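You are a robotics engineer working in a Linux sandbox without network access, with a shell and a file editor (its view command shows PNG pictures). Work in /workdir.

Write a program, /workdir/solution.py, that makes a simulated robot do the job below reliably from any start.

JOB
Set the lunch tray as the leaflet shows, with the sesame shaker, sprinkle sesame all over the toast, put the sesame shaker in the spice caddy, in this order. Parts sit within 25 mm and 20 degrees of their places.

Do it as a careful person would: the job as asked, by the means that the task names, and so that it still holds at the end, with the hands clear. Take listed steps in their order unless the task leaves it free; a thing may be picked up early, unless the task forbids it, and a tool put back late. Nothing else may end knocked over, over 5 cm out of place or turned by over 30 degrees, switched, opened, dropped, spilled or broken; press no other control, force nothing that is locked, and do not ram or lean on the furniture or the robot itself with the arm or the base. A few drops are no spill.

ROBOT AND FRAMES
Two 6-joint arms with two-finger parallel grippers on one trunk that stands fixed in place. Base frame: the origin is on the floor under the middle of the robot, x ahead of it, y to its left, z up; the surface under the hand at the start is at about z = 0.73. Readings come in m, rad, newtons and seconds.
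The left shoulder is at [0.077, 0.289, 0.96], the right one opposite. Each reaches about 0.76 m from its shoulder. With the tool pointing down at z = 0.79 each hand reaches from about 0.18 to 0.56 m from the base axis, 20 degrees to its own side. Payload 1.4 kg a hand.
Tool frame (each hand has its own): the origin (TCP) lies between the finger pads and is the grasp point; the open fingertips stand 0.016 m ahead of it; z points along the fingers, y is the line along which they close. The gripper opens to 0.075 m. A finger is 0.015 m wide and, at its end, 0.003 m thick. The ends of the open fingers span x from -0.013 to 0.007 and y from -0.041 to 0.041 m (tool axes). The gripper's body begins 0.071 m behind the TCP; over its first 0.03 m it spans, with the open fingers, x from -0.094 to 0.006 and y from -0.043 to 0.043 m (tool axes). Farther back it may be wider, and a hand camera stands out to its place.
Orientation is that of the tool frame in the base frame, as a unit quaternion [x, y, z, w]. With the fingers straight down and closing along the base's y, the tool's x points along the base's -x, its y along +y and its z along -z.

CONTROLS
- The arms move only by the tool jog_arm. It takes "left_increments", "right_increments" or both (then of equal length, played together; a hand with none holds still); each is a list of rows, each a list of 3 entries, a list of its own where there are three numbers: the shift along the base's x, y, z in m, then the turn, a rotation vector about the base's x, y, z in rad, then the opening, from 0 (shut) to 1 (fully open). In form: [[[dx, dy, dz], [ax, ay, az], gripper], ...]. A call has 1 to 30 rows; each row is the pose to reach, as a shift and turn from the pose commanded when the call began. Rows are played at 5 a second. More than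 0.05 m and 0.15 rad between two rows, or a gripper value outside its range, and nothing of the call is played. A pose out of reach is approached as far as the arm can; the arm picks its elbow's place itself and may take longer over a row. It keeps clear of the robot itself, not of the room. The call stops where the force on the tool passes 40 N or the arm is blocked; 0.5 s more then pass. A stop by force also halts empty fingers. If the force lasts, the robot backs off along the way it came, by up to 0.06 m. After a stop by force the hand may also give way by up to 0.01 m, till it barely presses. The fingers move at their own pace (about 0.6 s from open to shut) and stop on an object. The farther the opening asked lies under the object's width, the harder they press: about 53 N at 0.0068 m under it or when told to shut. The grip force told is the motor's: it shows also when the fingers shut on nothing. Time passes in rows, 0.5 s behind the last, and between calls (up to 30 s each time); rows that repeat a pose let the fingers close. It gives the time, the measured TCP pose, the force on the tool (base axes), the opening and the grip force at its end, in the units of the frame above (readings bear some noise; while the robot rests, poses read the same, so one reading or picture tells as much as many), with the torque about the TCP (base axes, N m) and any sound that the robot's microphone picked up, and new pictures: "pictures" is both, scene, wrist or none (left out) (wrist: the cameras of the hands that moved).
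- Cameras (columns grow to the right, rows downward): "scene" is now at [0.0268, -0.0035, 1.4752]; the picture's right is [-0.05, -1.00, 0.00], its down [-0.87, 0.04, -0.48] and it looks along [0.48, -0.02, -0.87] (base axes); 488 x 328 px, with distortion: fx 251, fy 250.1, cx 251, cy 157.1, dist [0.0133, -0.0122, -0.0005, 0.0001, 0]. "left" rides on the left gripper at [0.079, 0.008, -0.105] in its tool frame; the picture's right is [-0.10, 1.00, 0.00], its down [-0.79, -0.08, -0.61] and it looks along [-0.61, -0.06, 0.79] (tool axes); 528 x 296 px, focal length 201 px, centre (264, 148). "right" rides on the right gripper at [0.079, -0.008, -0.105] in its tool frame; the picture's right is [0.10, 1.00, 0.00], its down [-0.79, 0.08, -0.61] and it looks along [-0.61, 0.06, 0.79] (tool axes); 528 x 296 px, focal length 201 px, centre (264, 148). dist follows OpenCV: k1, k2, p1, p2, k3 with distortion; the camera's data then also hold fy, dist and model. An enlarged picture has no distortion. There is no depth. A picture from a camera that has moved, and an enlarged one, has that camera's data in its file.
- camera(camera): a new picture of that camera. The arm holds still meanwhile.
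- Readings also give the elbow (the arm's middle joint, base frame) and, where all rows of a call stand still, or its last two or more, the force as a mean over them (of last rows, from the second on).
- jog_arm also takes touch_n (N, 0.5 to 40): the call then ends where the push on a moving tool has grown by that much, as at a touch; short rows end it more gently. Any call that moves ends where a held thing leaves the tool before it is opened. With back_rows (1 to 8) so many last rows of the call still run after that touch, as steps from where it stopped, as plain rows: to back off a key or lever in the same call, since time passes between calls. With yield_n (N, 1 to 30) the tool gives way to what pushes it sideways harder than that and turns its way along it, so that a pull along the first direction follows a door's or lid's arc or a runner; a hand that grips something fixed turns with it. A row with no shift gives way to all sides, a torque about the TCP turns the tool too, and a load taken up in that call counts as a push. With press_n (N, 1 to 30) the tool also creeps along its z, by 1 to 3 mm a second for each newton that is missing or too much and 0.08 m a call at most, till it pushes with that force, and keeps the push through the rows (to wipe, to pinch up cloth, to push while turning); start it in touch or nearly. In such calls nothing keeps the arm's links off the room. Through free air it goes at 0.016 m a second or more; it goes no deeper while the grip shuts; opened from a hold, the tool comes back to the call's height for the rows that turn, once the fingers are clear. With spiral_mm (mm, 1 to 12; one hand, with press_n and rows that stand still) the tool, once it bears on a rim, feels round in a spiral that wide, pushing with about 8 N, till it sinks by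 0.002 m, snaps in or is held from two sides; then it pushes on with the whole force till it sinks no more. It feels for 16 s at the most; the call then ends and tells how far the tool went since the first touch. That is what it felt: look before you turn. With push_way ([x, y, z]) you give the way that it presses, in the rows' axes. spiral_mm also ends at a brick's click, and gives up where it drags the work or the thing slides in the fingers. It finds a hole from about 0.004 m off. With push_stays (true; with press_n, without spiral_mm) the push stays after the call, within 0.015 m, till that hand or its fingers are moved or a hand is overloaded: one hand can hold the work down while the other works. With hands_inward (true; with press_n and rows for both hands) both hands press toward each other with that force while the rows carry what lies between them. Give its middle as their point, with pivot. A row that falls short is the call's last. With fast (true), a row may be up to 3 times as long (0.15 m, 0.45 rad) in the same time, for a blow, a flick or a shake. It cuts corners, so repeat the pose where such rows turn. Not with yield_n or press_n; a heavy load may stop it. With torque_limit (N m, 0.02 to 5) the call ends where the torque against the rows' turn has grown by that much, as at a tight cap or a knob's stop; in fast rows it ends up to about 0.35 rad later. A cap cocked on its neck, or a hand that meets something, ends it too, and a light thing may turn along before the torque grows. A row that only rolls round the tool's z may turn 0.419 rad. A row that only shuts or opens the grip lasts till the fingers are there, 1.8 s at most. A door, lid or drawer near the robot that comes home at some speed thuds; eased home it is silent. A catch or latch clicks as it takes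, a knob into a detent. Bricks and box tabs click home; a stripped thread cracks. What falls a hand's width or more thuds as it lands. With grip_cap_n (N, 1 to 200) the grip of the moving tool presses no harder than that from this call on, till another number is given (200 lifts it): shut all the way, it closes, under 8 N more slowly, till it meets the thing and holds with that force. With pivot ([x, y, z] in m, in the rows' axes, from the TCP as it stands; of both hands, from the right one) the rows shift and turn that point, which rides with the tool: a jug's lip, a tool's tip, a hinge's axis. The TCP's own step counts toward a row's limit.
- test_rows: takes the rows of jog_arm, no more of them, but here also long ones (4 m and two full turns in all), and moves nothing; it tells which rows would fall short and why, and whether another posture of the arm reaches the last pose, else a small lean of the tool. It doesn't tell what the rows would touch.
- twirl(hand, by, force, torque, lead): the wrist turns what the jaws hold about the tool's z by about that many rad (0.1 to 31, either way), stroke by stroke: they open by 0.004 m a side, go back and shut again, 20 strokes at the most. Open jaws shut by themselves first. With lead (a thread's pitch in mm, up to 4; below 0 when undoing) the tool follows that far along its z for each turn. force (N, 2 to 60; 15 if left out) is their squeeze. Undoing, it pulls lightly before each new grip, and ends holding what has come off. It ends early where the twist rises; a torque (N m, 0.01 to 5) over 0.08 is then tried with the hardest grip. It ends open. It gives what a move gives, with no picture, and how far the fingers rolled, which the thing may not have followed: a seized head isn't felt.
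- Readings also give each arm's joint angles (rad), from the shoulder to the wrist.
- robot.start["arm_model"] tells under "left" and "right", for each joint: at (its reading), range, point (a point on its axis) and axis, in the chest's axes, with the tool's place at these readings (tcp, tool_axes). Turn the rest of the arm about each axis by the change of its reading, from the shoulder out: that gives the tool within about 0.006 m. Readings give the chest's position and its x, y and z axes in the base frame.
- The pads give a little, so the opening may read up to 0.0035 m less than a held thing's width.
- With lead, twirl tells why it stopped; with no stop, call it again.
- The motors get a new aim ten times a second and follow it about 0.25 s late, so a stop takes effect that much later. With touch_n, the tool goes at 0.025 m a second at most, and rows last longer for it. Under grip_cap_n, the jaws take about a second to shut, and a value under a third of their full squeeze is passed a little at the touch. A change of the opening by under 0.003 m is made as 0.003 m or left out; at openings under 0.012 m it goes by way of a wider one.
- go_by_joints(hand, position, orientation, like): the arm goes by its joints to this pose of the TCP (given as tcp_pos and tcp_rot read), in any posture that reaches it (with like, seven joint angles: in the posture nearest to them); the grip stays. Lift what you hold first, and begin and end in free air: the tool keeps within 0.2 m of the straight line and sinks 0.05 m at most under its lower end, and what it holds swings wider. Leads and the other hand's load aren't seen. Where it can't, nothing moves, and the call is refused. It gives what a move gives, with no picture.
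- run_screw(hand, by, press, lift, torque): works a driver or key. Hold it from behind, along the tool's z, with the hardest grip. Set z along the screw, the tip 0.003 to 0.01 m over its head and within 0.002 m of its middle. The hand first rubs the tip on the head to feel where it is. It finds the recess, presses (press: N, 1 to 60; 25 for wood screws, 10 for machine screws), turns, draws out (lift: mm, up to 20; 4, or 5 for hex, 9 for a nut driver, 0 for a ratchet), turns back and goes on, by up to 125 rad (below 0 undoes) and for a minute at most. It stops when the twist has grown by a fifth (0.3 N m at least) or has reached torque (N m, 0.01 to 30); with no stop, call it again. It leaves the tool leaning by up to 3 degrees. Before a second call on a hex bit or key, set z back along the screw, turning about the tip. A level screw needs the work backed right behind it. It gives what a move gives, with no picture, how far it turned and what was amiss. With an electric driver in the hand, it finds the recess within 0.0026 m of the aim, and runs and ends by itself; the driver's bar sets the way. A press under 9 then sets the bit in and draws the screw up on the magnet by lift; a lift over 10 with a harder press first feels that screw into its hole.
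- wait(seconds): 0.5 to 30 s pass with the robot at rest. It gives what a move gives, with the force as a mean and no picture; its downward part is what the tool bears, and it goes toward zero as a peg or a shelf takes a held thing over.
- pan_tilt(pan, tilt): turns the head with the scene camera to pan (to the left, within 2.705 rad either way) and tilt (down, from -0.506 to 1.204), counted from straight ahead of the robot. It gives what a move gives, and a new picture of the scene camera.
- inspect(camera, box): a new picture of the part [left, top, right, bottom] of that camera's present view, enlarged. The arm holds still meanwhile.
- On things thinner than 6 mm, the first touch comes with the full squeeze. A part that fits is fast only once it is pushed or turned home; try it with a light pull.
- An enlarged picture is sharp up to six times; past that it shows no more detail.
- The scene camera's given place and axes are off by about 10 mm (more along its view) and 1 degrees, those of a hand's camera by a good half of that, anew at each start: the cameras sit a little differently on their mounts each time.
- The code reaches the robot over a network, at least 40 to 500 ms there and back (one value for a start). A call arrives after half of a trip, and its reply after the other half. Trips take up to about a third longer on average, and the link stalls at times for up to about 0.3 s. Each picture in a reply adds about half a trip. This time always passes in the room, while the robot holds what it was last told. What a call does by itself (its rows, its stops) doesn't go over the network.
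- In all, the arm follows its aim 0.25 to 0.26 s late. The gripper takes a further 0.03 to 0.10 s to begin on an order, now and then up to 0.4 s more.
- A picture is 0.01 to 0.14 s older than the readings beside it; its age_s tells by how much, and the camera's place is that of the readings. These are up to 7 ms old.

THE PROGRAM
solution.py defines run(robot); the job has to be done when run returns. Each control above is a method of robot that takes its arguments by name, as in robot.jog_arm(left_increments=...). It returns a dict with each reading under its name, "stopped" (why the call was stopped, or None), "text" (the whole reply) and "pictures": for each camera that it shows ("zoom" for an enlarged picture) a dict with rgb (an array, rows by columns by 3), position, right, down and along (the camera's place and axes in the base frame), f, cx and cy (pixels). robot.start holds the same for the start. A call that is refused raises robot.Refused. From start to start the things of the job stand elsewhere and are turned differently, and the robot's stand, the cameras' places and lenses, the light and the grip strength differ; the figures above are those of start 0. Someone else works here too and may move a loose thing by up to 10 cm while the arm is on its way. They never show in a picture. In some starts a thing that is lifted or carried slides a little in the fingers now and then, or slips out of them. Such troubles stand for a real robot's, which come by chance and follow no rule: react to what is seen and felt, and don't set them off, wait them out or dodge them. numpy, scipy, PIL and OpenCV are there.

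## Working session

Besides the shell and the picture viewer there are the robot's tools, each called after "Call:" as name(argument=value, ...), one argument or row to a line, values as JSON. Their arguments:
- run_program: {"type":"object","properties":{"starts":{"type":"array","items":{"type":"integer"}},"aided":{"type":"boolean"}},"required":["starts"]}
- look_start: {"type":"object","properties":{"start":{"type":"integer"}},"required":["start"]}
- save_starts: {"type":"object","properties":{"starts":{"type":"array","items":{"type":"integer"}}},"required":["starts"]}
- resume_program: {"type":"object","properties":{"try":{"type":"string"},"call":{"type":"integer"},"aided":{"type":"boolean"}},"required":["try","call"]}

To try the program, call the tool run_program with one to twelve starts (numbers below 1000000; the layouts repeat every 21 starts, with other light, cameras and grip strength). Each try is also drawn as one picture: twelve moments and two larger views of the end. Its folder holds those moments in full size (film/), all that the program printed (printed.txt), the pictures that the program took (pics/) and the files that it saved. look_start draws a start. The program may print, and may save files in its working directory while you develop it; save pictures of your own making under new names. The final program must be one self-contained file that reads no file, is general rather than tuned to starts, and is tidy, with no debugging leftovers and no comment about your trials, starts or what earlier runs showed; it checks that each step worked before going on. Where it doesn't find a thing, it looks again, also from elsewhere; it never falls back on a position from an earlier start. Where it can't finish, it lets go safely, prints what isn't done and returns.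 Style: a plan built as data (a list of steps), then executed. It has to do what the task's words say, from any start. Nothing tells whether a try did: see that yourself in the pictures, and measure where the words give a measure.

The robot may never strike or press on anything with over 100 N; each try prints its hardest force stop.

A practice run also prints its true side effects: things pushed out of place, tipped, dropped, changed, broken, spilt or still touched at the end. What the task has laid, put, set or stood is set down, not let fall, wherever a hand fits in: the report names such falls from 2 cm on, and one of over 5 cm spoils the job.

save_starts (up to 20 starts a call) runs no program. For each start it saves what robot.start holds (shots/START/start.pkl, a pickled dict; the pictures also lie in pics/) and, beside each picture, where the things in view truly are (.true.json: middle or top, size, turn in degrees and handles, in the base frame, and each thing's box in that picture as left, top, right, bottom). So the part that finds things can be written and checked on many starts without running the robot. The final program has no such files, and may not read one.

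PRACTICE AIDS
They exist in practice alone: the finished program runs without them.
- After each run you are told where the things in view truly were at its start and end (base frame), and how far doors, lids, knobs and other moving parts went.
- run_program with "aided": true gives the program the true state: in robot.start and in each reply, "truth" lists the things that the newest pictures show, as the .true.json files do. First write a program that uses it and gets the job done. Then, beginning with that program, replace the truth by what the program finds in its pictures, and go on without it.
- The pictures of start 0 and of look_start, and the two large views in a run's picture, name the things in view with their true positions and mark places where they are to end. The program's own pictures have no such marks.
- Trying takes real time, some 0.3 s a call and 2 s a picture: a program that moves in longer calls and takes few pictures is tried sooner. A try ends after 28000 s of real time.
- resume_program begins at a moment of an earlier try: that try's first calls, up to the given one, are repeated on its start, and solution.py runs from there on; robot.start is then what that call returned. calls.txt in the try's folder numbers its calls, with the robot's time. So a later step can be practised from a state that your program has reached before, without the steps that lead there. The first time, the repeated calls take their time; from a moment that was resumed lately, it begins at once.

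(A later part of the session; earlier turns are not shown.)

View /tmp/a.png

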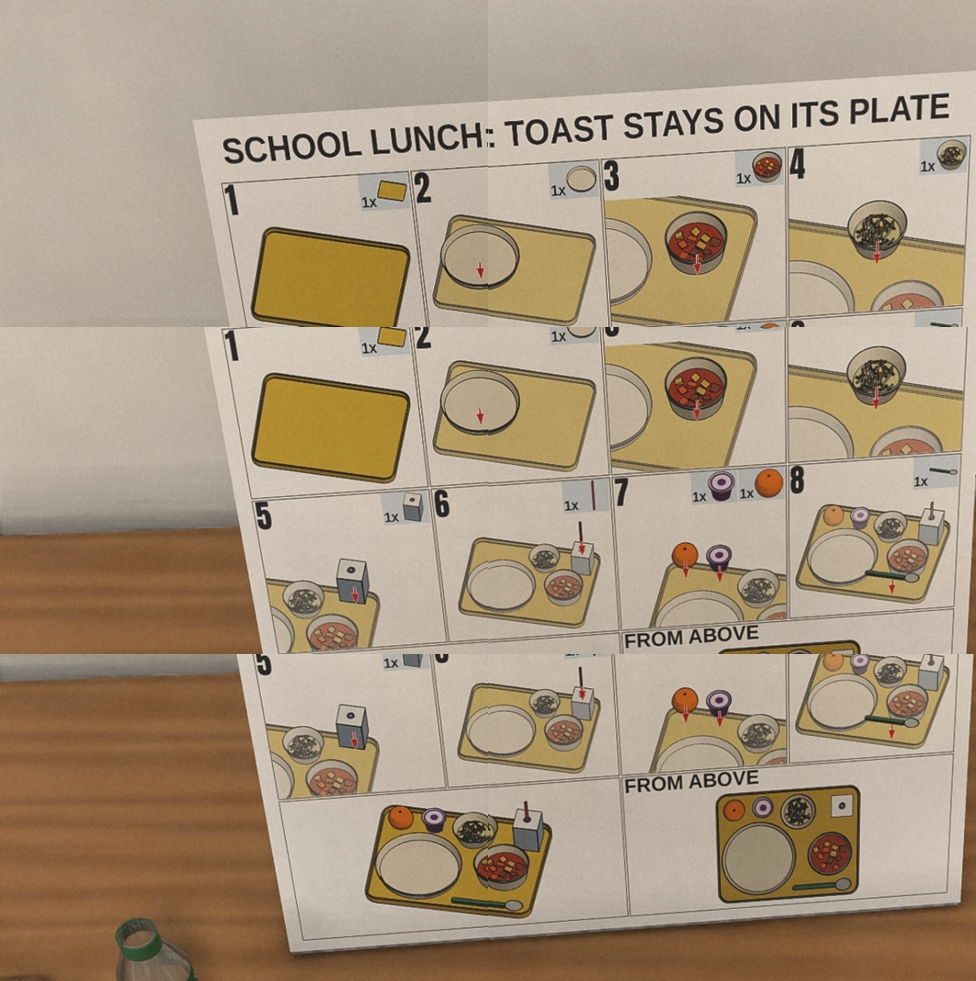

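View /workdir/runs/003_start0/film.png

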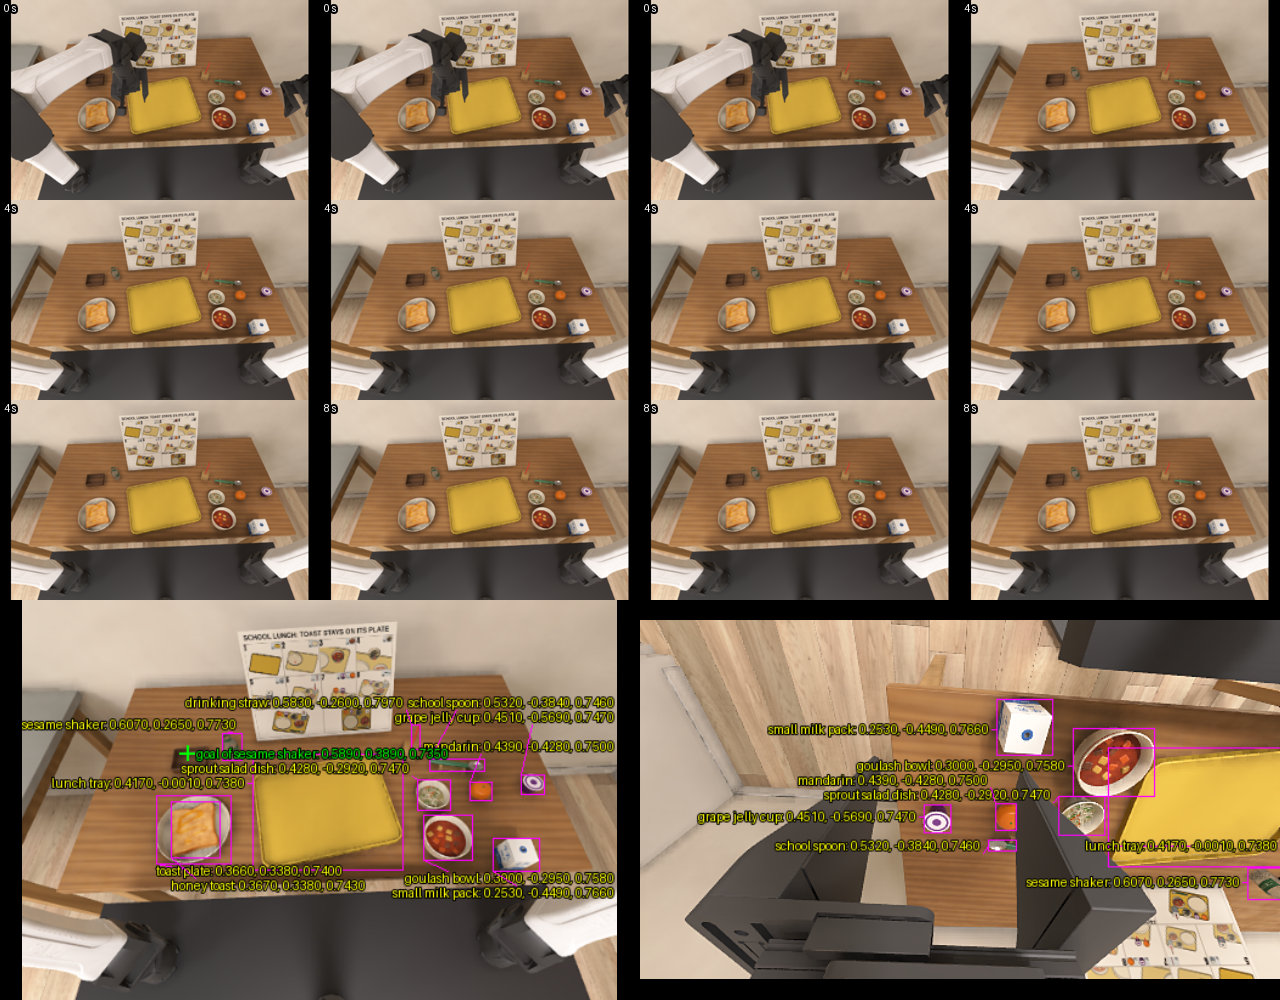

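```bash
cd /workdir; cat > solution.py <<'EOF'
import numpy as np, pickle, cv2
def proj(p, X):
    d=np.array(X)-p['position']; z=d@p['along']
    return p['cx']+p['f']*(d@p['right'])/z, p['cy']+p['f']*(d@p['down'])/z
def run(robot):
    s=robot.start
    gl=np.array([0.10,0.62,1.05])-s['left_tcp_pos']; gr=np.array([0.10,-0.62,1.05])-s['right_tcp_pos']
    n=16
    r=robot.jog_arm(left_increments=[[list(gl*(i+1)/n),[0,0,0],1] for i in range(n)],right_increments=[[list(gr*(i+1)/n),[0,0,0],1] for i in range(n)])
    r=robot.pan_tilt(pan=-0.1,tilt=1.0)
    out={'full':r}
    p=r['pictures']['scene']
    T={t['name']:t for t in r['truth']}
    def zoom(name,X,w):
        u,v=proj(p,X); h=w*328/488
        u=np.clip(u,w/2,488-w/2); v=np.clip(v,h/2,328-h/2)
        out[name]=robot.inspect(camera='scene',box=[int(u-w/2),int(v-h/2),int(u+w/2),int(v+h/2)])
    c=np.array(T['lunch tray']['centre'])
    zoom('A',[0.45,0.3,0.74],190); zoom('B',[0.45,-0.05,0.74],190); zoom('C',[0.45,-0.42,0.74],190)
    for n in ['toast plate','goulash bowl','sprout salad dish','small milk pack','mandarin','grape jelly cup','school spoon','drinking straw','sesame shaker','caddy','school lunch leaflet']:
        if n in T:
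            X=np.array(T[n].get('centre',T[n].get('top')))
            if 'leaflet' in n: X=X+[-0.05,-0.08,-0.07]
            zoom(n,X,76)
        else:
            print('missing',n)
            if 'leaflet' in n: zoom(n,[0.74,c[1]-0.06,0.79],90)
    pickle.dump(out,open('survey.pkl','wb'))
EOF
```

```text
(no output)
```

Call:
run_program(
  starts=[0],
  aided=true,
)

```text
start 0: the program ran to its end; ended at 13 s after 16 calls; force stops 0; side effects: none; picture: runs/004_start0/film.png
truly, at the start (base frame, m): lunch tray middle [0.417, -0.001, 0.738], turned -80.0 degrees; toast plate middle [0.366, 0.338, 0.74], turned -78.0 degrees; goulash bowl middle [0.3, -0.295, 0.758], turned -89.0 degrees; sprout salad dish middle [0.428, -0.292, 0.747], turned -99.0 degrees; small milk pack middle [0.253, -0.449, 0.766], turned -90.0 degrees; mandarin middle [0.439, -0.428, 0.75], turned 102.0 degrees; grape jelly cup middle [0.451, -0.569, 0.747], turned -43.0 degrees; school spoon middle [0.532, -0.384, 0.746], turned -102.0 degrees; drinking straw middle [0.583, -0.26, 0.797], turned -108.0 degrees; sesame shaker middle [0.607, 0.265, 0.773], turned 20.0 degrees; honey toast middle [0.367, 0.338, 0.743]; caddy top [0.589, 0.389, 0.735], turned -86.0 degrees; spoon rest middle [0.533, -0.377, 0.736], turned -102.0 degrees
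truly, at the end (base frame, m): lunch tray middle [0.417, -0.001, 0.738], turned -80.0 degrees; toast plate middle [0.366, 0.338, 0.74], turned -78.0 degrees; goulash bowl middle [0.3, -0.295, 0.758], turned -89.0 degrees; sprout salad dish middle [0.428, -0.292, 0.747], turned -99.0 degrees; small milk pack middle [0.253, -0.449, 0.766], turned -90.0 degrees; mandarin middle [0.439, -0.428, 0.75], turned 102.0 degrees; grape jelly cup middle [0.451, -0.569, 0.747], turned -43.0 degrees; school spoon middle [0.532, -0.384, 0.746], turned -102.0 degrees; drinking straw middle [0.583, -0.26, 0.797], turned -108.0 degrees; sesame shaker middle [0.607, 0.265, 0.773], turned 20.0 degrees; honey toast middle [0.367, 0.338, 0.743]; caddy top [0.589, 0.389, 0.735], turned -86.0 degrees
missing school lunch leaflet
```

```bash
cd /workdir; mkdir -p tools; cat > tools/mos.py <<'EOF'
import cv2,numpy as np,sys
def mosaic(ims,cols,path='/tmp/a.png',rgb=True,scale=1.0,labels=None):
    h=max(i.shape[0] for i in ims); w=max(i.shape[1] for i in ims)
    rows=(len(ims)+cols-1)//cols
    M=np.zeros((rows*h,cols*w,3),np.uint8)
    for k,i in enumerate(ims):
        if i.ndim==2: i=np.dstack([i]*3)
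        i=np.ascontiguousarray(i[:,:,::-1] if rgb else i)
        if labels: cv2.putText(i,str(labels[k]),(4,16),0,0.55,(0,255,0),2)
        M[k//cols*h:k//cols*h+i.shape[0],k%cols*w:k%cols*w+i.shape[1]]=i
    if scale!=1: M=cv2.resize(M,None,fx=scale,fy=scale,interpolation=cv2.INTER_AREA if scale<1 else cv2.INTER_CUBIC)
    cv2.imwrite(path,M)
if __name__=='__main__':
    cols=int(sys.argv[1]); sc=float(sys.argv[2])
    mosaic([cv2.imread(f) for f in sys.argv[3:]],cols,rgb=False,scale=sc,labels=[f.split('/')[-1][:-4] for f in sys.argv[3:]])
EOF
python3 tools/mos.py 3 1 runs/004_start0/pics/00[5-9]_zoom.png runs/004_start0/pics/01*zoom.png
```

```text
(no output)
```

View /tmp/a.png

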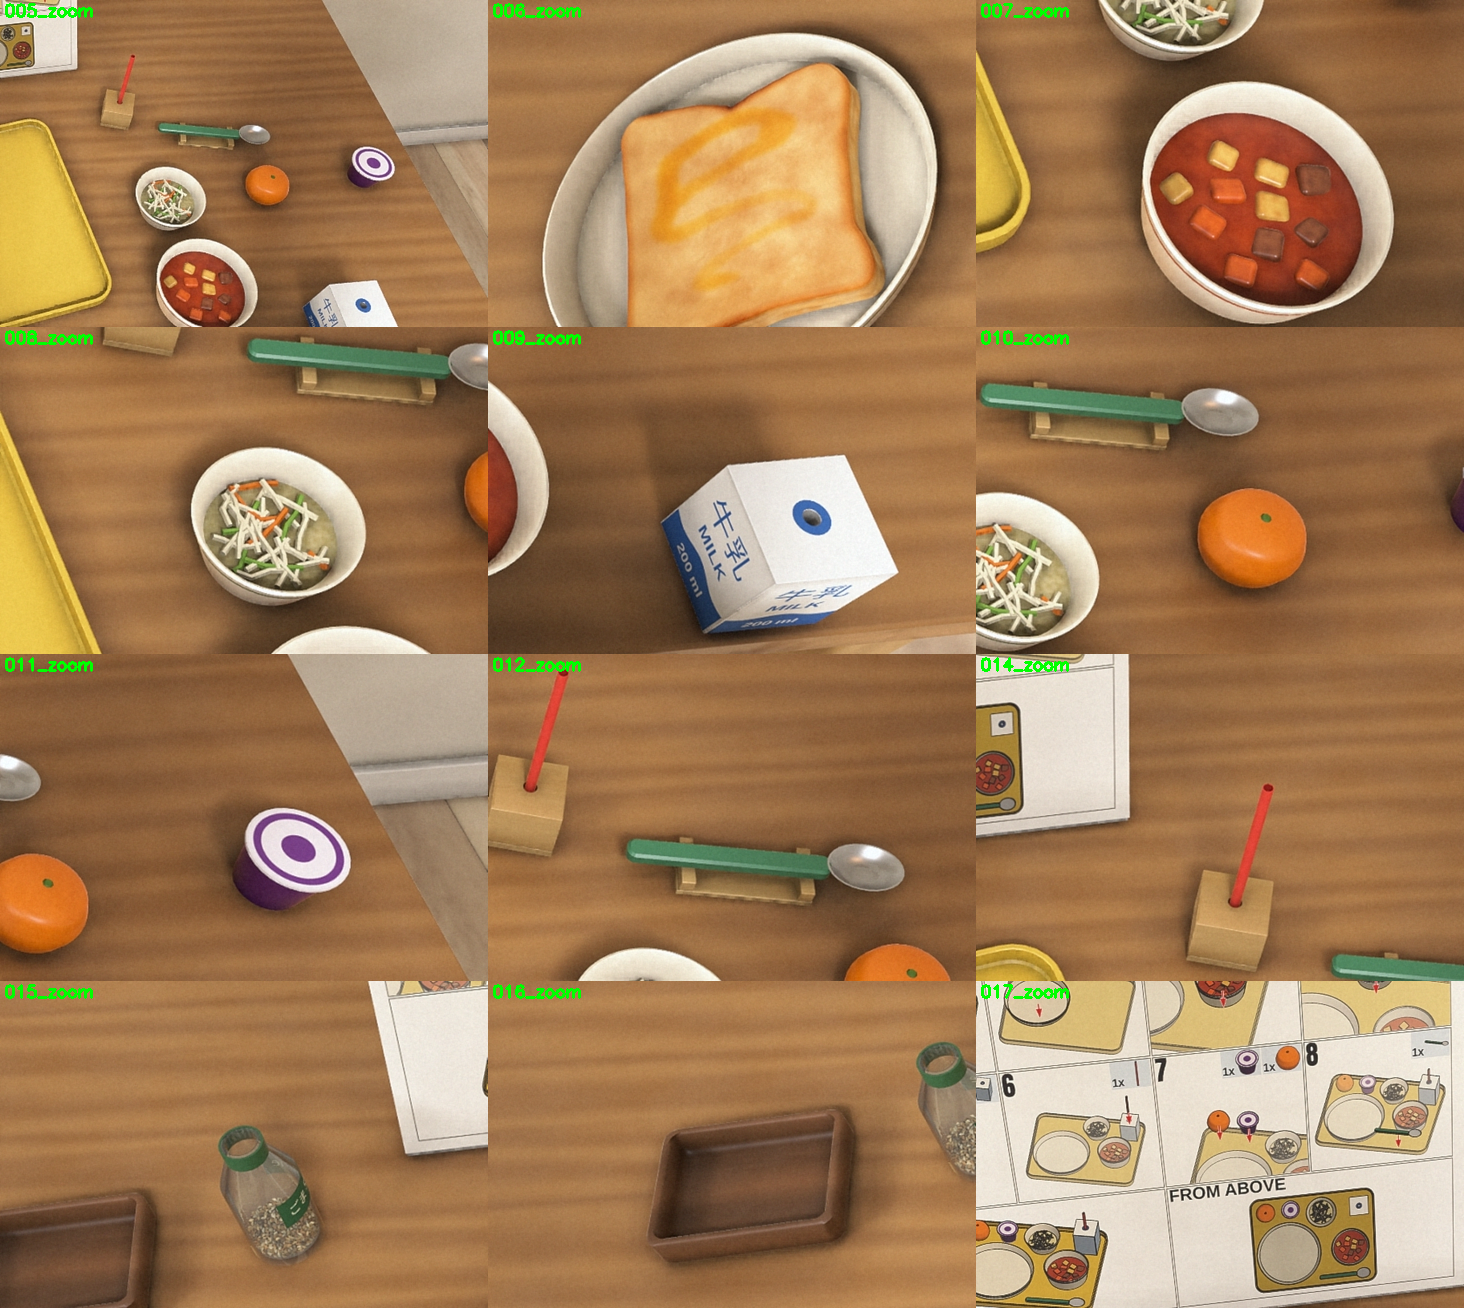

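```bash
cd /workdir; mkdir -p dev; cat > dev/kin0.py <<'EOF'
import numpy as np, pickle, cv2
from scipy.spatial.transform import Rotation as Rot
SIDE={'left':1.0,'right':-1.0}
def rx(a): return Rot.from_rotvec([a,0,0]).as_matrix()
def ry(a): return Rot.from_rotvec([0,a,0]).as_matrix()
def rz(a): return Rot.from_rotvec([0,0,a]).as_matrix()
DOWN=np.diag([-1.,1.,-1.])
def fk(hand,q,full=False):
    s=SIDE[hand]; q0,q1,_,q3,q4,q5,q6=q
    R=rz(-s*q0); p=np.array([0.06,0.3*s,0.96]); pts=[p.copy()]; ax=[np.array([0,0,-s])]
    p=p+R@[0.02,0,0]; pts.append(p); ax.append(R[:,1]); R=R@ry(q1)
    p=p+R@[0,0,0.264]; pts.append(p); ax.append(R[:,1]); R=R@ry(q3)
    p=p+R@[-0.06,0,0.245]; pts.append(p); ax.append(R[:,1]); R=R@ry(q4)
    p=p+R@[0,0,0.074]; pts.append(p); ax.append(-s*R[:,0]); R=R@rx(-s*(q5-np.pi/2))
    pts.append(p); ax.append(-s*R[:,2]); R=R@rz(-s*q6)
    p=p+R@[0.044,0,0.1665]
    return (p,R,pts,ax) if full else (p,R)
def pose(r,h): return np.array(r[h+'_tcp_pos']),Rot.from_quat(r[h+'_tcp_rot']).as_matrix()
def proj(p, X):
    d=np.array(X)-p['position']; z=d@p['along']
    return p['cx']+p['f']*(d@p['right'])/z, p['cy']+p['f']*(d@p['down'])/z
class Bot:
    def __init__(s,robot): s.robot=robot; s.r=robot.start; s.g={'left':1.,'right':1.}
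    def go(s,h,p,R,g=None,step=0.04,**kw):
        if g is not None: s.g[h]=g
        p0,R0=pose(s.r,h); d=np.array(p)-p0; w=Rot.from_matrix(R@R0.T).as_rotvec()
        n=int(max(1,np.ceil(np.linalg.norm(d)/step),np.ceil(np.linalg.norm(w)/0.12)))
        rows=[[list(d*(i+1)/n),list(w*(i+1)/n),s.g[h]] for i in range(n)]
        s.r=s.robot.jog_arm(**{h+'_increments':rows},**kw)
        if s.r['stopped']: print('stopped',s.r['stopped'])
        return s.r
    def zoom(s,cam,X,w):
        p=s.pic[cam]; H,W=p['rgb'].shape[:2]
        u,v=proj(p,X); h=w*H/W
        u=np.clip(u,w/2,W-w/2); v=np.clip(v,h/2,H-h/2)
        return s.robot.inspect(camera=cam,box=[int(u-w/2),int(v-h/2),int(u+w/2),int(v+h/2)])
EOF
python3 -c "
import sys; sys.path.insert(0,'dev')
from kin0 import *
for i in range(0,20,4):
    d=pickle.load(open(f'shots/{i}/start.pkl','rb'))
    for h in SIDE:
        m=d['arm_model'][h]; p,R,pts,ax=fk(h,m['at'],True)
        print(h,np.round((p-[0,0,.96]-m['tcp'])*1000,1),np.round(Rot.from_matrix(R@np.array(m['tool_axes'])).as_rotvec(),3),np.round([a@b for a,b in zip(ax,np.array(m['axis'])[[0,1,3,4,5,6]])],3), np.round((p-pose(d,h)[0])*1000,1))
        c=d['pictures'][h]; p,R=pose(d,h)
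        print('    ',np.round(R.T@(c['position']-p),4),np.round(R.T@c['right'],3),np.round(R.T@c['along'],3))
"
cat dev/kin0.py > solution.py; cat >> solution.py <<'EOF'
def run(robot):
    b=Bot(robot); out=[]
    b.go('left',[0.12,0.6,1.05],DOWN)
    b.r=robot.pan_tilt(pan=-0.1,tilt=1.0); b.pic=dict(b.r['pictures'])
    P=[([0.3,-0.3,0.95],DOWN),([0.35,-0.1,0.92],DOWN),([0.35,-0.1,0.86],rz(1.5)@DOWN),([0.35,-0.1,0.86],rz(2.3)@DOWN),([0.35,-0.1,0.86],rz(0.6)@DOWN),([0.35,-0.1,0.86],rz(-1.0)@DOWN),
       ([0.4,-0.1,0.92],rz(0.5)@ry(-0.6)@DOWN),([0.4,-0.1,0.92],rz(0.5)@ry(-1.2)@DOWN),([0.35,-0.05,0.92],rz(0.5)@rx(0.6)@DOWN),([0.35,-0.05,0.92],rz(0.5)@rx(1.2)@DOWN),([0.35,-0.05,0.92],rz(0.5)@rx(1.2)@rz(1.57)@DOWN),([0.35,-0.05,0.92],rz(0.5)@rx(0.7)@rz(1.57)@DOWN),
       ([0.35,-0.1,0.92],rz(0.5)@DOWN),([0.45,-0.3,0.88],DOWN),([0.55,-0.3,0.88],ry(-0.4)@DOWN),([0.25,-0.35,0.88],DOWN),([0.35,-0.45,0.88],rz(-0.5)@DOWN)]
    for p,R in P:
        r=b.go('right',p,R,pictures='wrist')
        pp,RR=pose(r,'right')
        z=b.zoom('scene',pp-RR[:,2]*0.06,150)
        out.append((p,R,r,z))
        print(np.round((pp-p)*1000,1),np.round(Rot.from_matrix(RR@R.T).as_rotvec(),3),r['right_force'],np.round((fk('right',r['right_joint angles'])[0]-pp)*1000,1))
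    pickle.dump(out,open('cal.pkl','wb'))
EOF
```

```text
left [-0.   0.  -0.1] [-0. -0.  0.] [1. 1. 1. 1. 1. 1.] [ 0.1  0.1 -0.1]
     [ 0.0791  0.0074 -0.1055] [-0.099  0.995  0.001] [-0.608 -0.061  0.792]
right [ 0.1 -0.  -0.1] [-0. -0.  0.] [1. 1. 1. 1. 1. 1.] [ 0.2  0.2 -0.3]
     [ 0.0802 -0.0074 -0.1045] [ 0.096  0.995 -0.002] [-0.609  0.06   0.791]
left [ 0.  -0.  -0.2] [ 0. -0.  0.] [1. 1. 1. 1. 1. 1.] [ 0.1 -0.  -0.4]
     [ 0.0789  0.0074 -0.1052] [-0.097  0.995 -0.002] [-0.611 -0.057  0.79 ]
right [-0.  -0.  -0.2] [-0. -0. -0.] [1. 1. 1. 1. 1. 1.] [ 0.4  0.1 -0.1]
     [ 0.0799 -0.0085 -0.105 ] [ 0.098  0.995 -0.001] [-0.611  0.061  0.79 ]
left [ 0.  -0.  -0.2] [-0. -0.  0.] [1. 1. 1. 1. 1. 1.] [ 0.   0.2 -0.2]
     [ 0.0788  0.0075 -0.1054] [-0.097  0.995 -0.001] [-0.609 -0.059  0.791]
right [ 0.  -0.  -0.2] [-0. -0.  0.] [1. 1. 1. 1. 1. 1.] [ 0.3  0.1 -0.2]
     [ 0.08   -0.0081 -0.1049] [ 0.096  0.995 -0.001] [-0.609  0.059  0.791]
left [-0.   0.  -0.2] [ 0. -0.  0.] [1. 1. 1. 1. 1. 1.] [ 0.1  0.  -0.2]
     [ 0.0789  0.008  -0.1055] [-0.096  0.995 -0.002] [-0.607 -0.057  0.792]
right [-0.   0.  -0.2] [-0. -0.  0.] [1. 1. 1. 1. 1. 1.] [-0.   0.1 -0. ]
     [ 0.0787 -0.008  -0.1048] [ 0.097  0.995 -0.002] [-0.608  0.061  0.791]
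left [-0.1 -0.  -0.2] [ 0.  0. -0.] [1. 1. 1. 1. 1. 1.] [-0.3  0.1 -0.1]
     [ 0.0798  0.0081 -0.1058] [-0.097  0.995 -0.   ] [-0.61  -0.059  0.79 ]
right [ 0.1  0.  -0.2] [ 0. -0.  0.] [1. 1. 1. 1. 1. 1.] [ 0.6 -0.1 -0. ]
     [ 0.0778 -0.0076 -0.105 ] [0.099 0.995 0.001] [-0.611  0.06   0.789]
```

Call:
run_program(
  starts=[0],
  aided=true,
)

```text
start 0: the program ran to its end; ended at 63 s after 36 calls; force stops 0; side effects: none; picture: runs/005_start0/film.png
truly, at the start (base frame, m): lunch tray middle [0.417, -0.001, 0.738], turned -80.0 degrees; toast plate middle [0.366, 0.338, 0.74], turned -78.0 degrees; goulash bowl middle [0.3, -0.295, 0.758], turned -89.0 degrees; sprout salad dish middle [0.428, -0.292, 0.747], turned -99.0 degrees; small milk pack middle [0.253, -0.449, 0.766], turned -90.0 degrees; mandarin middle [0.439, -0.428, 0.75], turned 102.0 degrees; grape jelly cup middle [0.451, -0.569, 0.747], turned -43.0 degrees; school spoon middle [0.532, -0.384, 0.746], turned -102.0 degrees; drinking straw middle [0.583, -0.26, 0.797], turned -108.0 degrees; sesame shaker middle [0.607, 0.265, 0.773], turned 20.0 degrees; honey toast middle [0.367, 0.338, 0.743]; caddy top [0.589, 0.389, 0.735], turned -86.0 degrees; spoon rest middle [0.533, -0.377, 0.736], turned -102.0 degrees
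truly, at the end (base frame, m): lunch tray middle [0.417, -0.001, 0.738], turned -80.0 degrees; toast plate middle [0.366, 0.338, 0.74], turned -78.0 degrees; goulash bowl middle [0.3, -0.295, 0.758], turned -89.0 degrees; sprout salad dish middle [0.428, -0.292, 0.747], turned -99.0 degrees; small milk pack middle [0.253, -0.449, 0.766], turned -90.0 degrees; mandarin middle [0.439, -0.428, 0.75], turned 102.0 degrees; grape jelly cup middle [0.451, -0.569, 0.747], turned -43.0 degrees; school spoon middle [0.532, -0.384, 0.746], turned -102.0 degrees; drinking straw middle [0.583, -0.26, 0.797], turned -108.0 degrees; sesame shaker middle [0.607, 0.265, 0.773], turned 20.0 degrees; honey toast middle [0.367, 0.338, 0.743]; caddy top [0.589, 0.389, 0.735], turned -86.0 degrees; spoon rest middle [0.533, -0.377, 0.736], turned -102.0 degrees; straw holder middle [0.583, -0.26, 0.747], turned -108.0 degrees
[-3.3 -2.1  0.2] [0.006 0.008 0.022] [-2.8, 0.6, -0.9] [ 0.2  0.3 -0.2]
[ 4.6  3.7 -0.8] [ 0.014 -0.016  0.   ] [-1.4, -2.2, -1.0] [-0.2  0.3  0.2]
[-3.9 -1.4 -0.2] [-0.007 -0.004 -0.037] [2.0, 1.9, -0.9] [-0.2 -0.   0. ]
[ 1.2 -3.  -0.5] [ 0.    -0.004 -0.019] [2.8, 2.2, -1.4] [-0.3  0.3  0.2]
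[2.8 4.5 1.9] [ 0.002 -0.014  0.062] [-2.0, -0.7, 0.5] [-0.5 -0.5 -0.7]
[-3.6 -3.6 -2.6] [-0.007  0.017  0.006] [1.8, 1.4, -0.7] [-0.3 -0.1  0.1]
[-0.8 -0.5 -0.1] [ 0.017  0.035 -0.051] [2.7, 1.7, 0.1] [-0.1  0.7 -0.2]
[-0.7  0.8 -3.9] [-0.019  0.009  0.023] [-0.1, -1.0, 1.7] [-0.   0.1 -0.6]
[11.   2.9  4.7] [ 0.011 -0.07  -0.023] [-3.4, -1.7, -0.1] [0.2 0.1 0.2]
[-5.6 -2.5 -3.6] [-0.022  0.018  0.029] [-4.0, 0.4, 1.2] [-0.5  0.3 -0.4]
[-3.4  0.5  3.2] [-0.018  0.032  0.028] [3.6, 0.0, -0.4] [-0.3  0.5  0.2]
[-2.1  3.9  2.3] [0.039 0.002 0.027] [2.5, 0.9, 1.1] [-0.2  0.5  0.2]
[ 5.9  0.2 -0.5] [-0.005  0.019  0.024] [-2.8, -2.4, 0.3] [-0.   0.3 -0.2]
[-1.9 -2.8  0.8] [-0.01   0.008 -0.034] [-3.2, -1.0, -1.1] [0.2 0.4 0.1]
[-6.3 -1.5  0.6] [-0.007  0.028 -0.007] [0.5, -1.3, 1.1] [0.4 0.1 0.4]
[ 9.  -0.1 -2.5] [ 0.    -0.026 -0.008] [1.4, -1.0, -0.5] [-0.4 -0.1 -0.3]
[ 0.3 -2.3  0.1] [-0.007 -0.013  0.036] [-1.5, 2.0, -0.1] [-0.  -0.1  0. ]
```

```bash
cd /workdir; python3 -c "
import sys; sys.path[:0]=['dev','tools']
from kin0 import *; from mos import mosaic
o=pickle.load(open('runs/005_start0/cal.pkl','rb'))
mosaic([o[i][3]['pictures']['zoom']['rgb'] for i in [1,2,3,5,7,8,9,10,11]],3,labels=[1,2,3,5,7,8,9,10,11])
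ims=[]
for i in [0,1,2,6,8,13,14,15]:
    r=o[i][2]; p=r['pictures']['right']; im=p['rgb'].copy()
    for t in r['truth']:
        if 'centre' in t:
            X=np.array(t['centre']); X[2]=t.get('foot_top_z',[0,X[2]])[1]
            u,v=proj(p,X); cv2.circle(im,(int(u),int(v)),3,(0,255,255),-1)
    u,v=proj(p,r['right_tcp_pos']); cv2.circle(im,(int(u),int(v)),3,(255,0,255),-1)
    ims.append(im)
mosaic(ims,2,'/tmp/b.png',labels=[0,1,2,6,8,13,14,15])
print(o[0][2]['truth'][0])
"
```

```text
{'name': 'lunch tray', 'centre': [0.417, -0.001, 0.738], 'size': [0.36, 0.28, 0.016], 'yaw': -80.0, 'tilt': 0, 'foot_top_z': [0.73, 0.746]}
```

View /tmp/a.png

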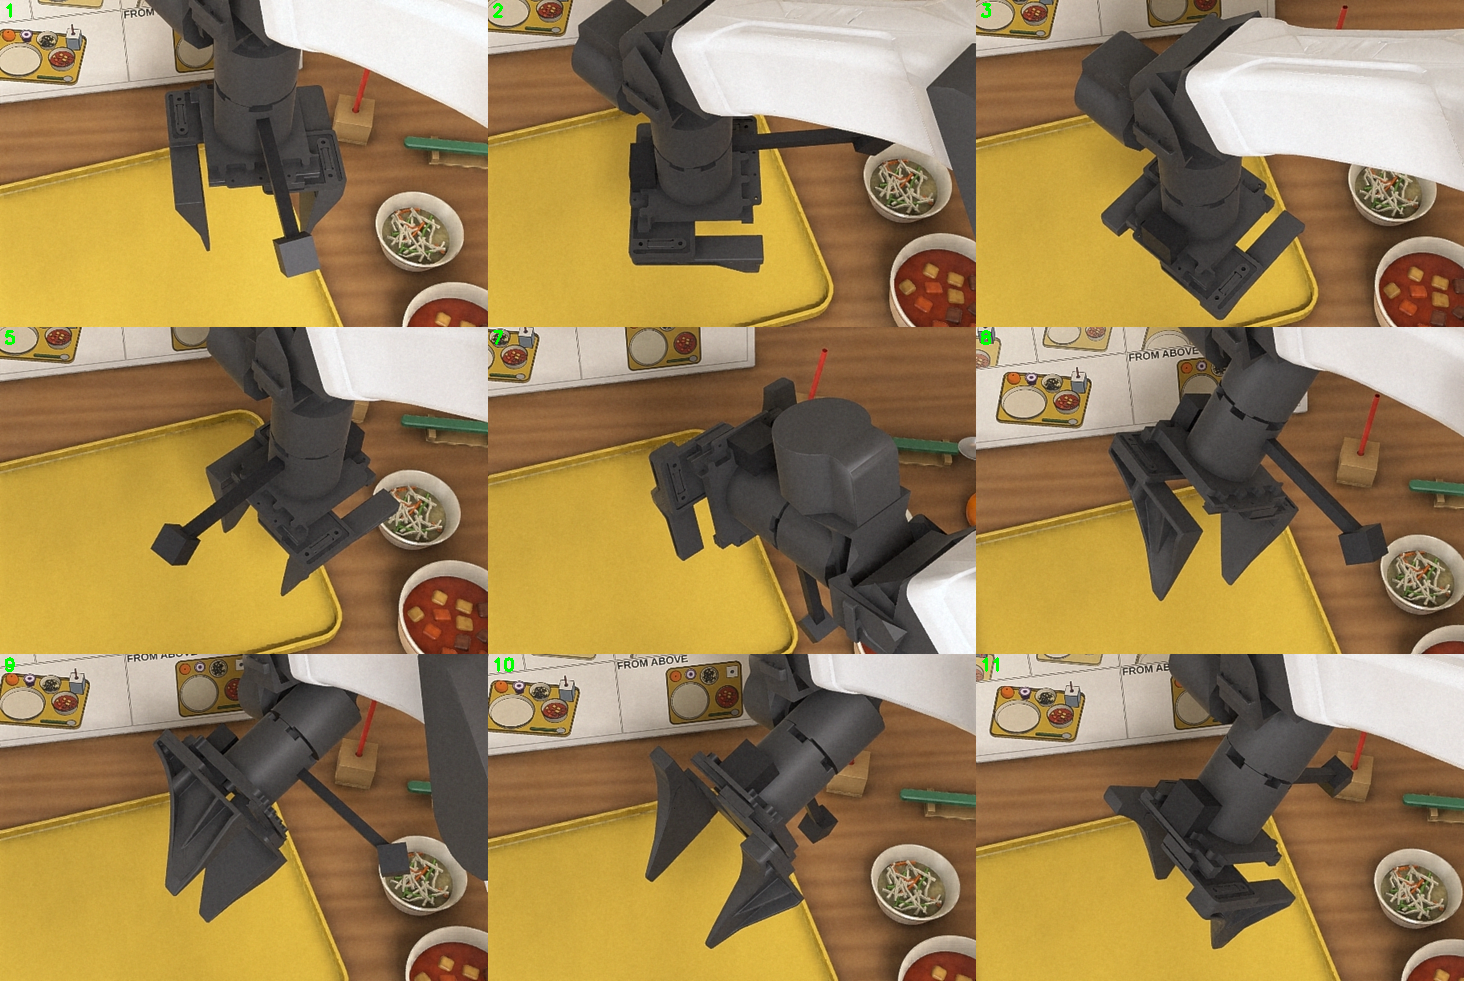

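View /tmp/b.png

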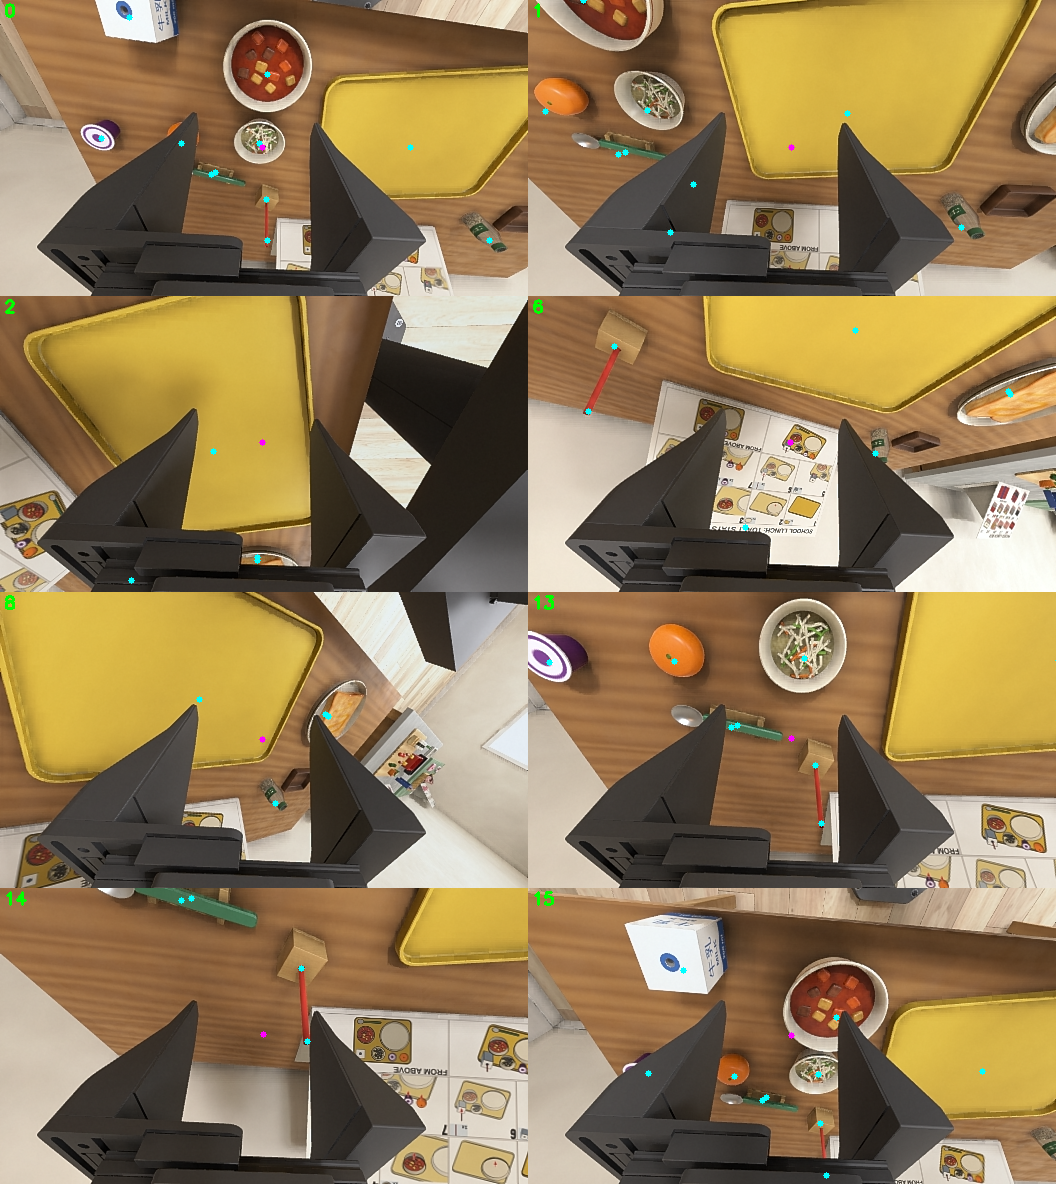

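```bash
cd /workdir; cat dev/kin0.py > solution.py; cat >> solution.py <<'EOF'
def run(robot):
    b=Bot(robot); out={}; b.pic={}
    b.go('left',[0.2,0.56,1.0],DOWN)
    b.go('right',[0.38,-0.05,0.95],DOWN)
    for g in (1,0.5,0.1,0,1):
        r=b.go('right',[0.38,-0.03,0.80],DOWN,g=g)
        r=robot.wait(seconds=0.6); c=robot.camera(camera='right'); out['g%s'%g]=(r,c)
        b.pic.update(c['pictures'])
        out['gz%s'%g]=(r,robot.inspect(camera='right',box=[158,60,370,179]))
    def shots(h,p,R,names):
        b.go(h,p,R); r=b.go(h,p,R,pictures='wrist'); b.pic.update(r['pictures'])
        T={t['name']:t for t in robot.start['truth']}
        out[h+str(p)]=(r,r)
        for n,w in names:
            X=np.array(T[n].get('centre',T[n].get('top')))
            out[n]=(r,b.zoom(h,X,w))
    shots('right',[0.38,-0.08,0.83],rz(-1.3)@ry(-0.75)@DOWN,[('goulash bowl',200),('sprout salad dish',130),('mandarin',88),('grape jelly cup',88),('school spoon',100),('drinking straw',160)])
    b.go('right',[0.38,-0.08,0.95],DOWN);b.go('right',[0.2,-0.56,1.0],DOWN)
    b.go('left',[0.38,0.1,0.95],DOWN)
    shots('left',[0.40,0.12,0.83],rz(1.2)@ry(-0.75)@DOWN,[('toast plate',200),('sesame shaker',130),('caddy',100)])
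    b.go('left',[0.40,0.12,0.9],DOWN)
    r=b.go('left',[0.57,0.265,0.88],ry(-0.2)@DOWN,pictures='wrist');  b.pic.update(r['pictures'])
    out['shakertop']=(r,b.zoom('left',[0.607,0.265,0.80],100))
    r=b.go('left',[0.55,0.0,0.9],rz(-0.4)@ry(-0.3)@DOWN,pictures='wrist');  b.pic.update(r['pictures'])
    out['leaf']=(r,r)
    pickle.dump(out,open('geo.pkl','wb'))
EOF
```

```text
(no output)
```

Call:
run_program(
  starts=[0],
  aided=true,
)

```text
start 0: the program ran to its end; ended at 60 s after 42 calls; force stops 0; side effects: none; picture: runs/006_start0/film.png
truly, at the start (base frame, m): lunch tray middle [0.417, -0.001, 0.738], turned -80.0 degrees; toast plate middle [0.366, 0.338, 0.74], turned -78.0 degrees; goulash bowl middle [0.3, -0.295, 0.758], turned -89.0 degrees; sprout salad dish middle [0.428, -0.292, 0.747], turned -99.0 degrees; small milk pack middle [0.253, -0.449, 0.766], turned -90.0 degrees; mandarin middle [0.439, -0.428, 0.75], turned 102.0 degrees; grape jelly cup middle [0.451, -0.569, 0.747], turned -43.0 degrees; school spoon middle [0.532, -0.384, 0.746], turned -102.0 degrees; drinking straw middle [0.583, -0.26, 0.797], turned -108.0 degrees; sesame shaker middle [0.607, 0.265, 0.773], turned 20.0 degrees; honey toast middle [0.367, 0.338, 0.743]; caddy top [0.589, 0.389, 0.735], turned -86.0 degrees; spoon rest middle [0.533, -0.377, 0.736], turned -102.0 degrees
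truly, at the end (base frame, m): lunch tray middle [0.417, -0.001, 0.738], turned -80.0 degrees; toast plate middle [0.366, 0.338, 0.74], turned -78.0 degrees; goulash bowl middle [0.3, -0.295, 0.758], turned -89.0 degrees; sprout salad dish middle [0.428, -0.292, 0.747], turned -99.0 degrees; small milk pack middle [0.253, -0.449, 0.766], turned -90.0 degrees; mandarin middle [0.439, -0.428, 0.75], turned 102.0 degrees; grape jelly cup middle [0.451, -0.569, 0.747], turned -43.0 degrees; school spoon middle [0.532, -0.384, 0.746], turned -102.0 degrees; drinking straw middle [0.583, -0.26, 0.797], turned -108.0 degrees; sesame shaker middle [0.607, 0.265, 0.773], turned 20.0 degrees; honey toast middle [0.367, 0.338, 0.743]; school lunch leaflet middle [0.763, -0.006, 0.863], turned -87.0 degrees; spice caddy middle [0.589, 0.389, 0.741], turned -86.0 degrees; straw holder middle [0.583, -0.26, 0.747], turned -108.0 degrees
```

```bash
cd /workdir; python3 -c "
import sys; sys.path[:0]=['dev','tools']
from kin0 import *; from mos import mosaic
o=pickle.load(open('runs/006_start0/geo.pkl','rb'))
ks=[k for k in o if k[0]!='g' or k[1] in 'or']
mosaic([list(o[k][1]['pictures'].values())[0]['rgb'] for k in ks],3,labels=ks)
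ks=['g1','gz1','g0.5','gz0.5','g0','gz0']
mosaic([list(o[k][1]['pictures'].values())[0]['rgb'] for k in ks],2,'/tmp/b.png',labels=ks,scale=1.4)
print([o[k][0]['right_width'] for k in ks])
"
```

```text
[0.0749, 0.0749, 0.0378, 0.0378, 0.0, 0.0]
```

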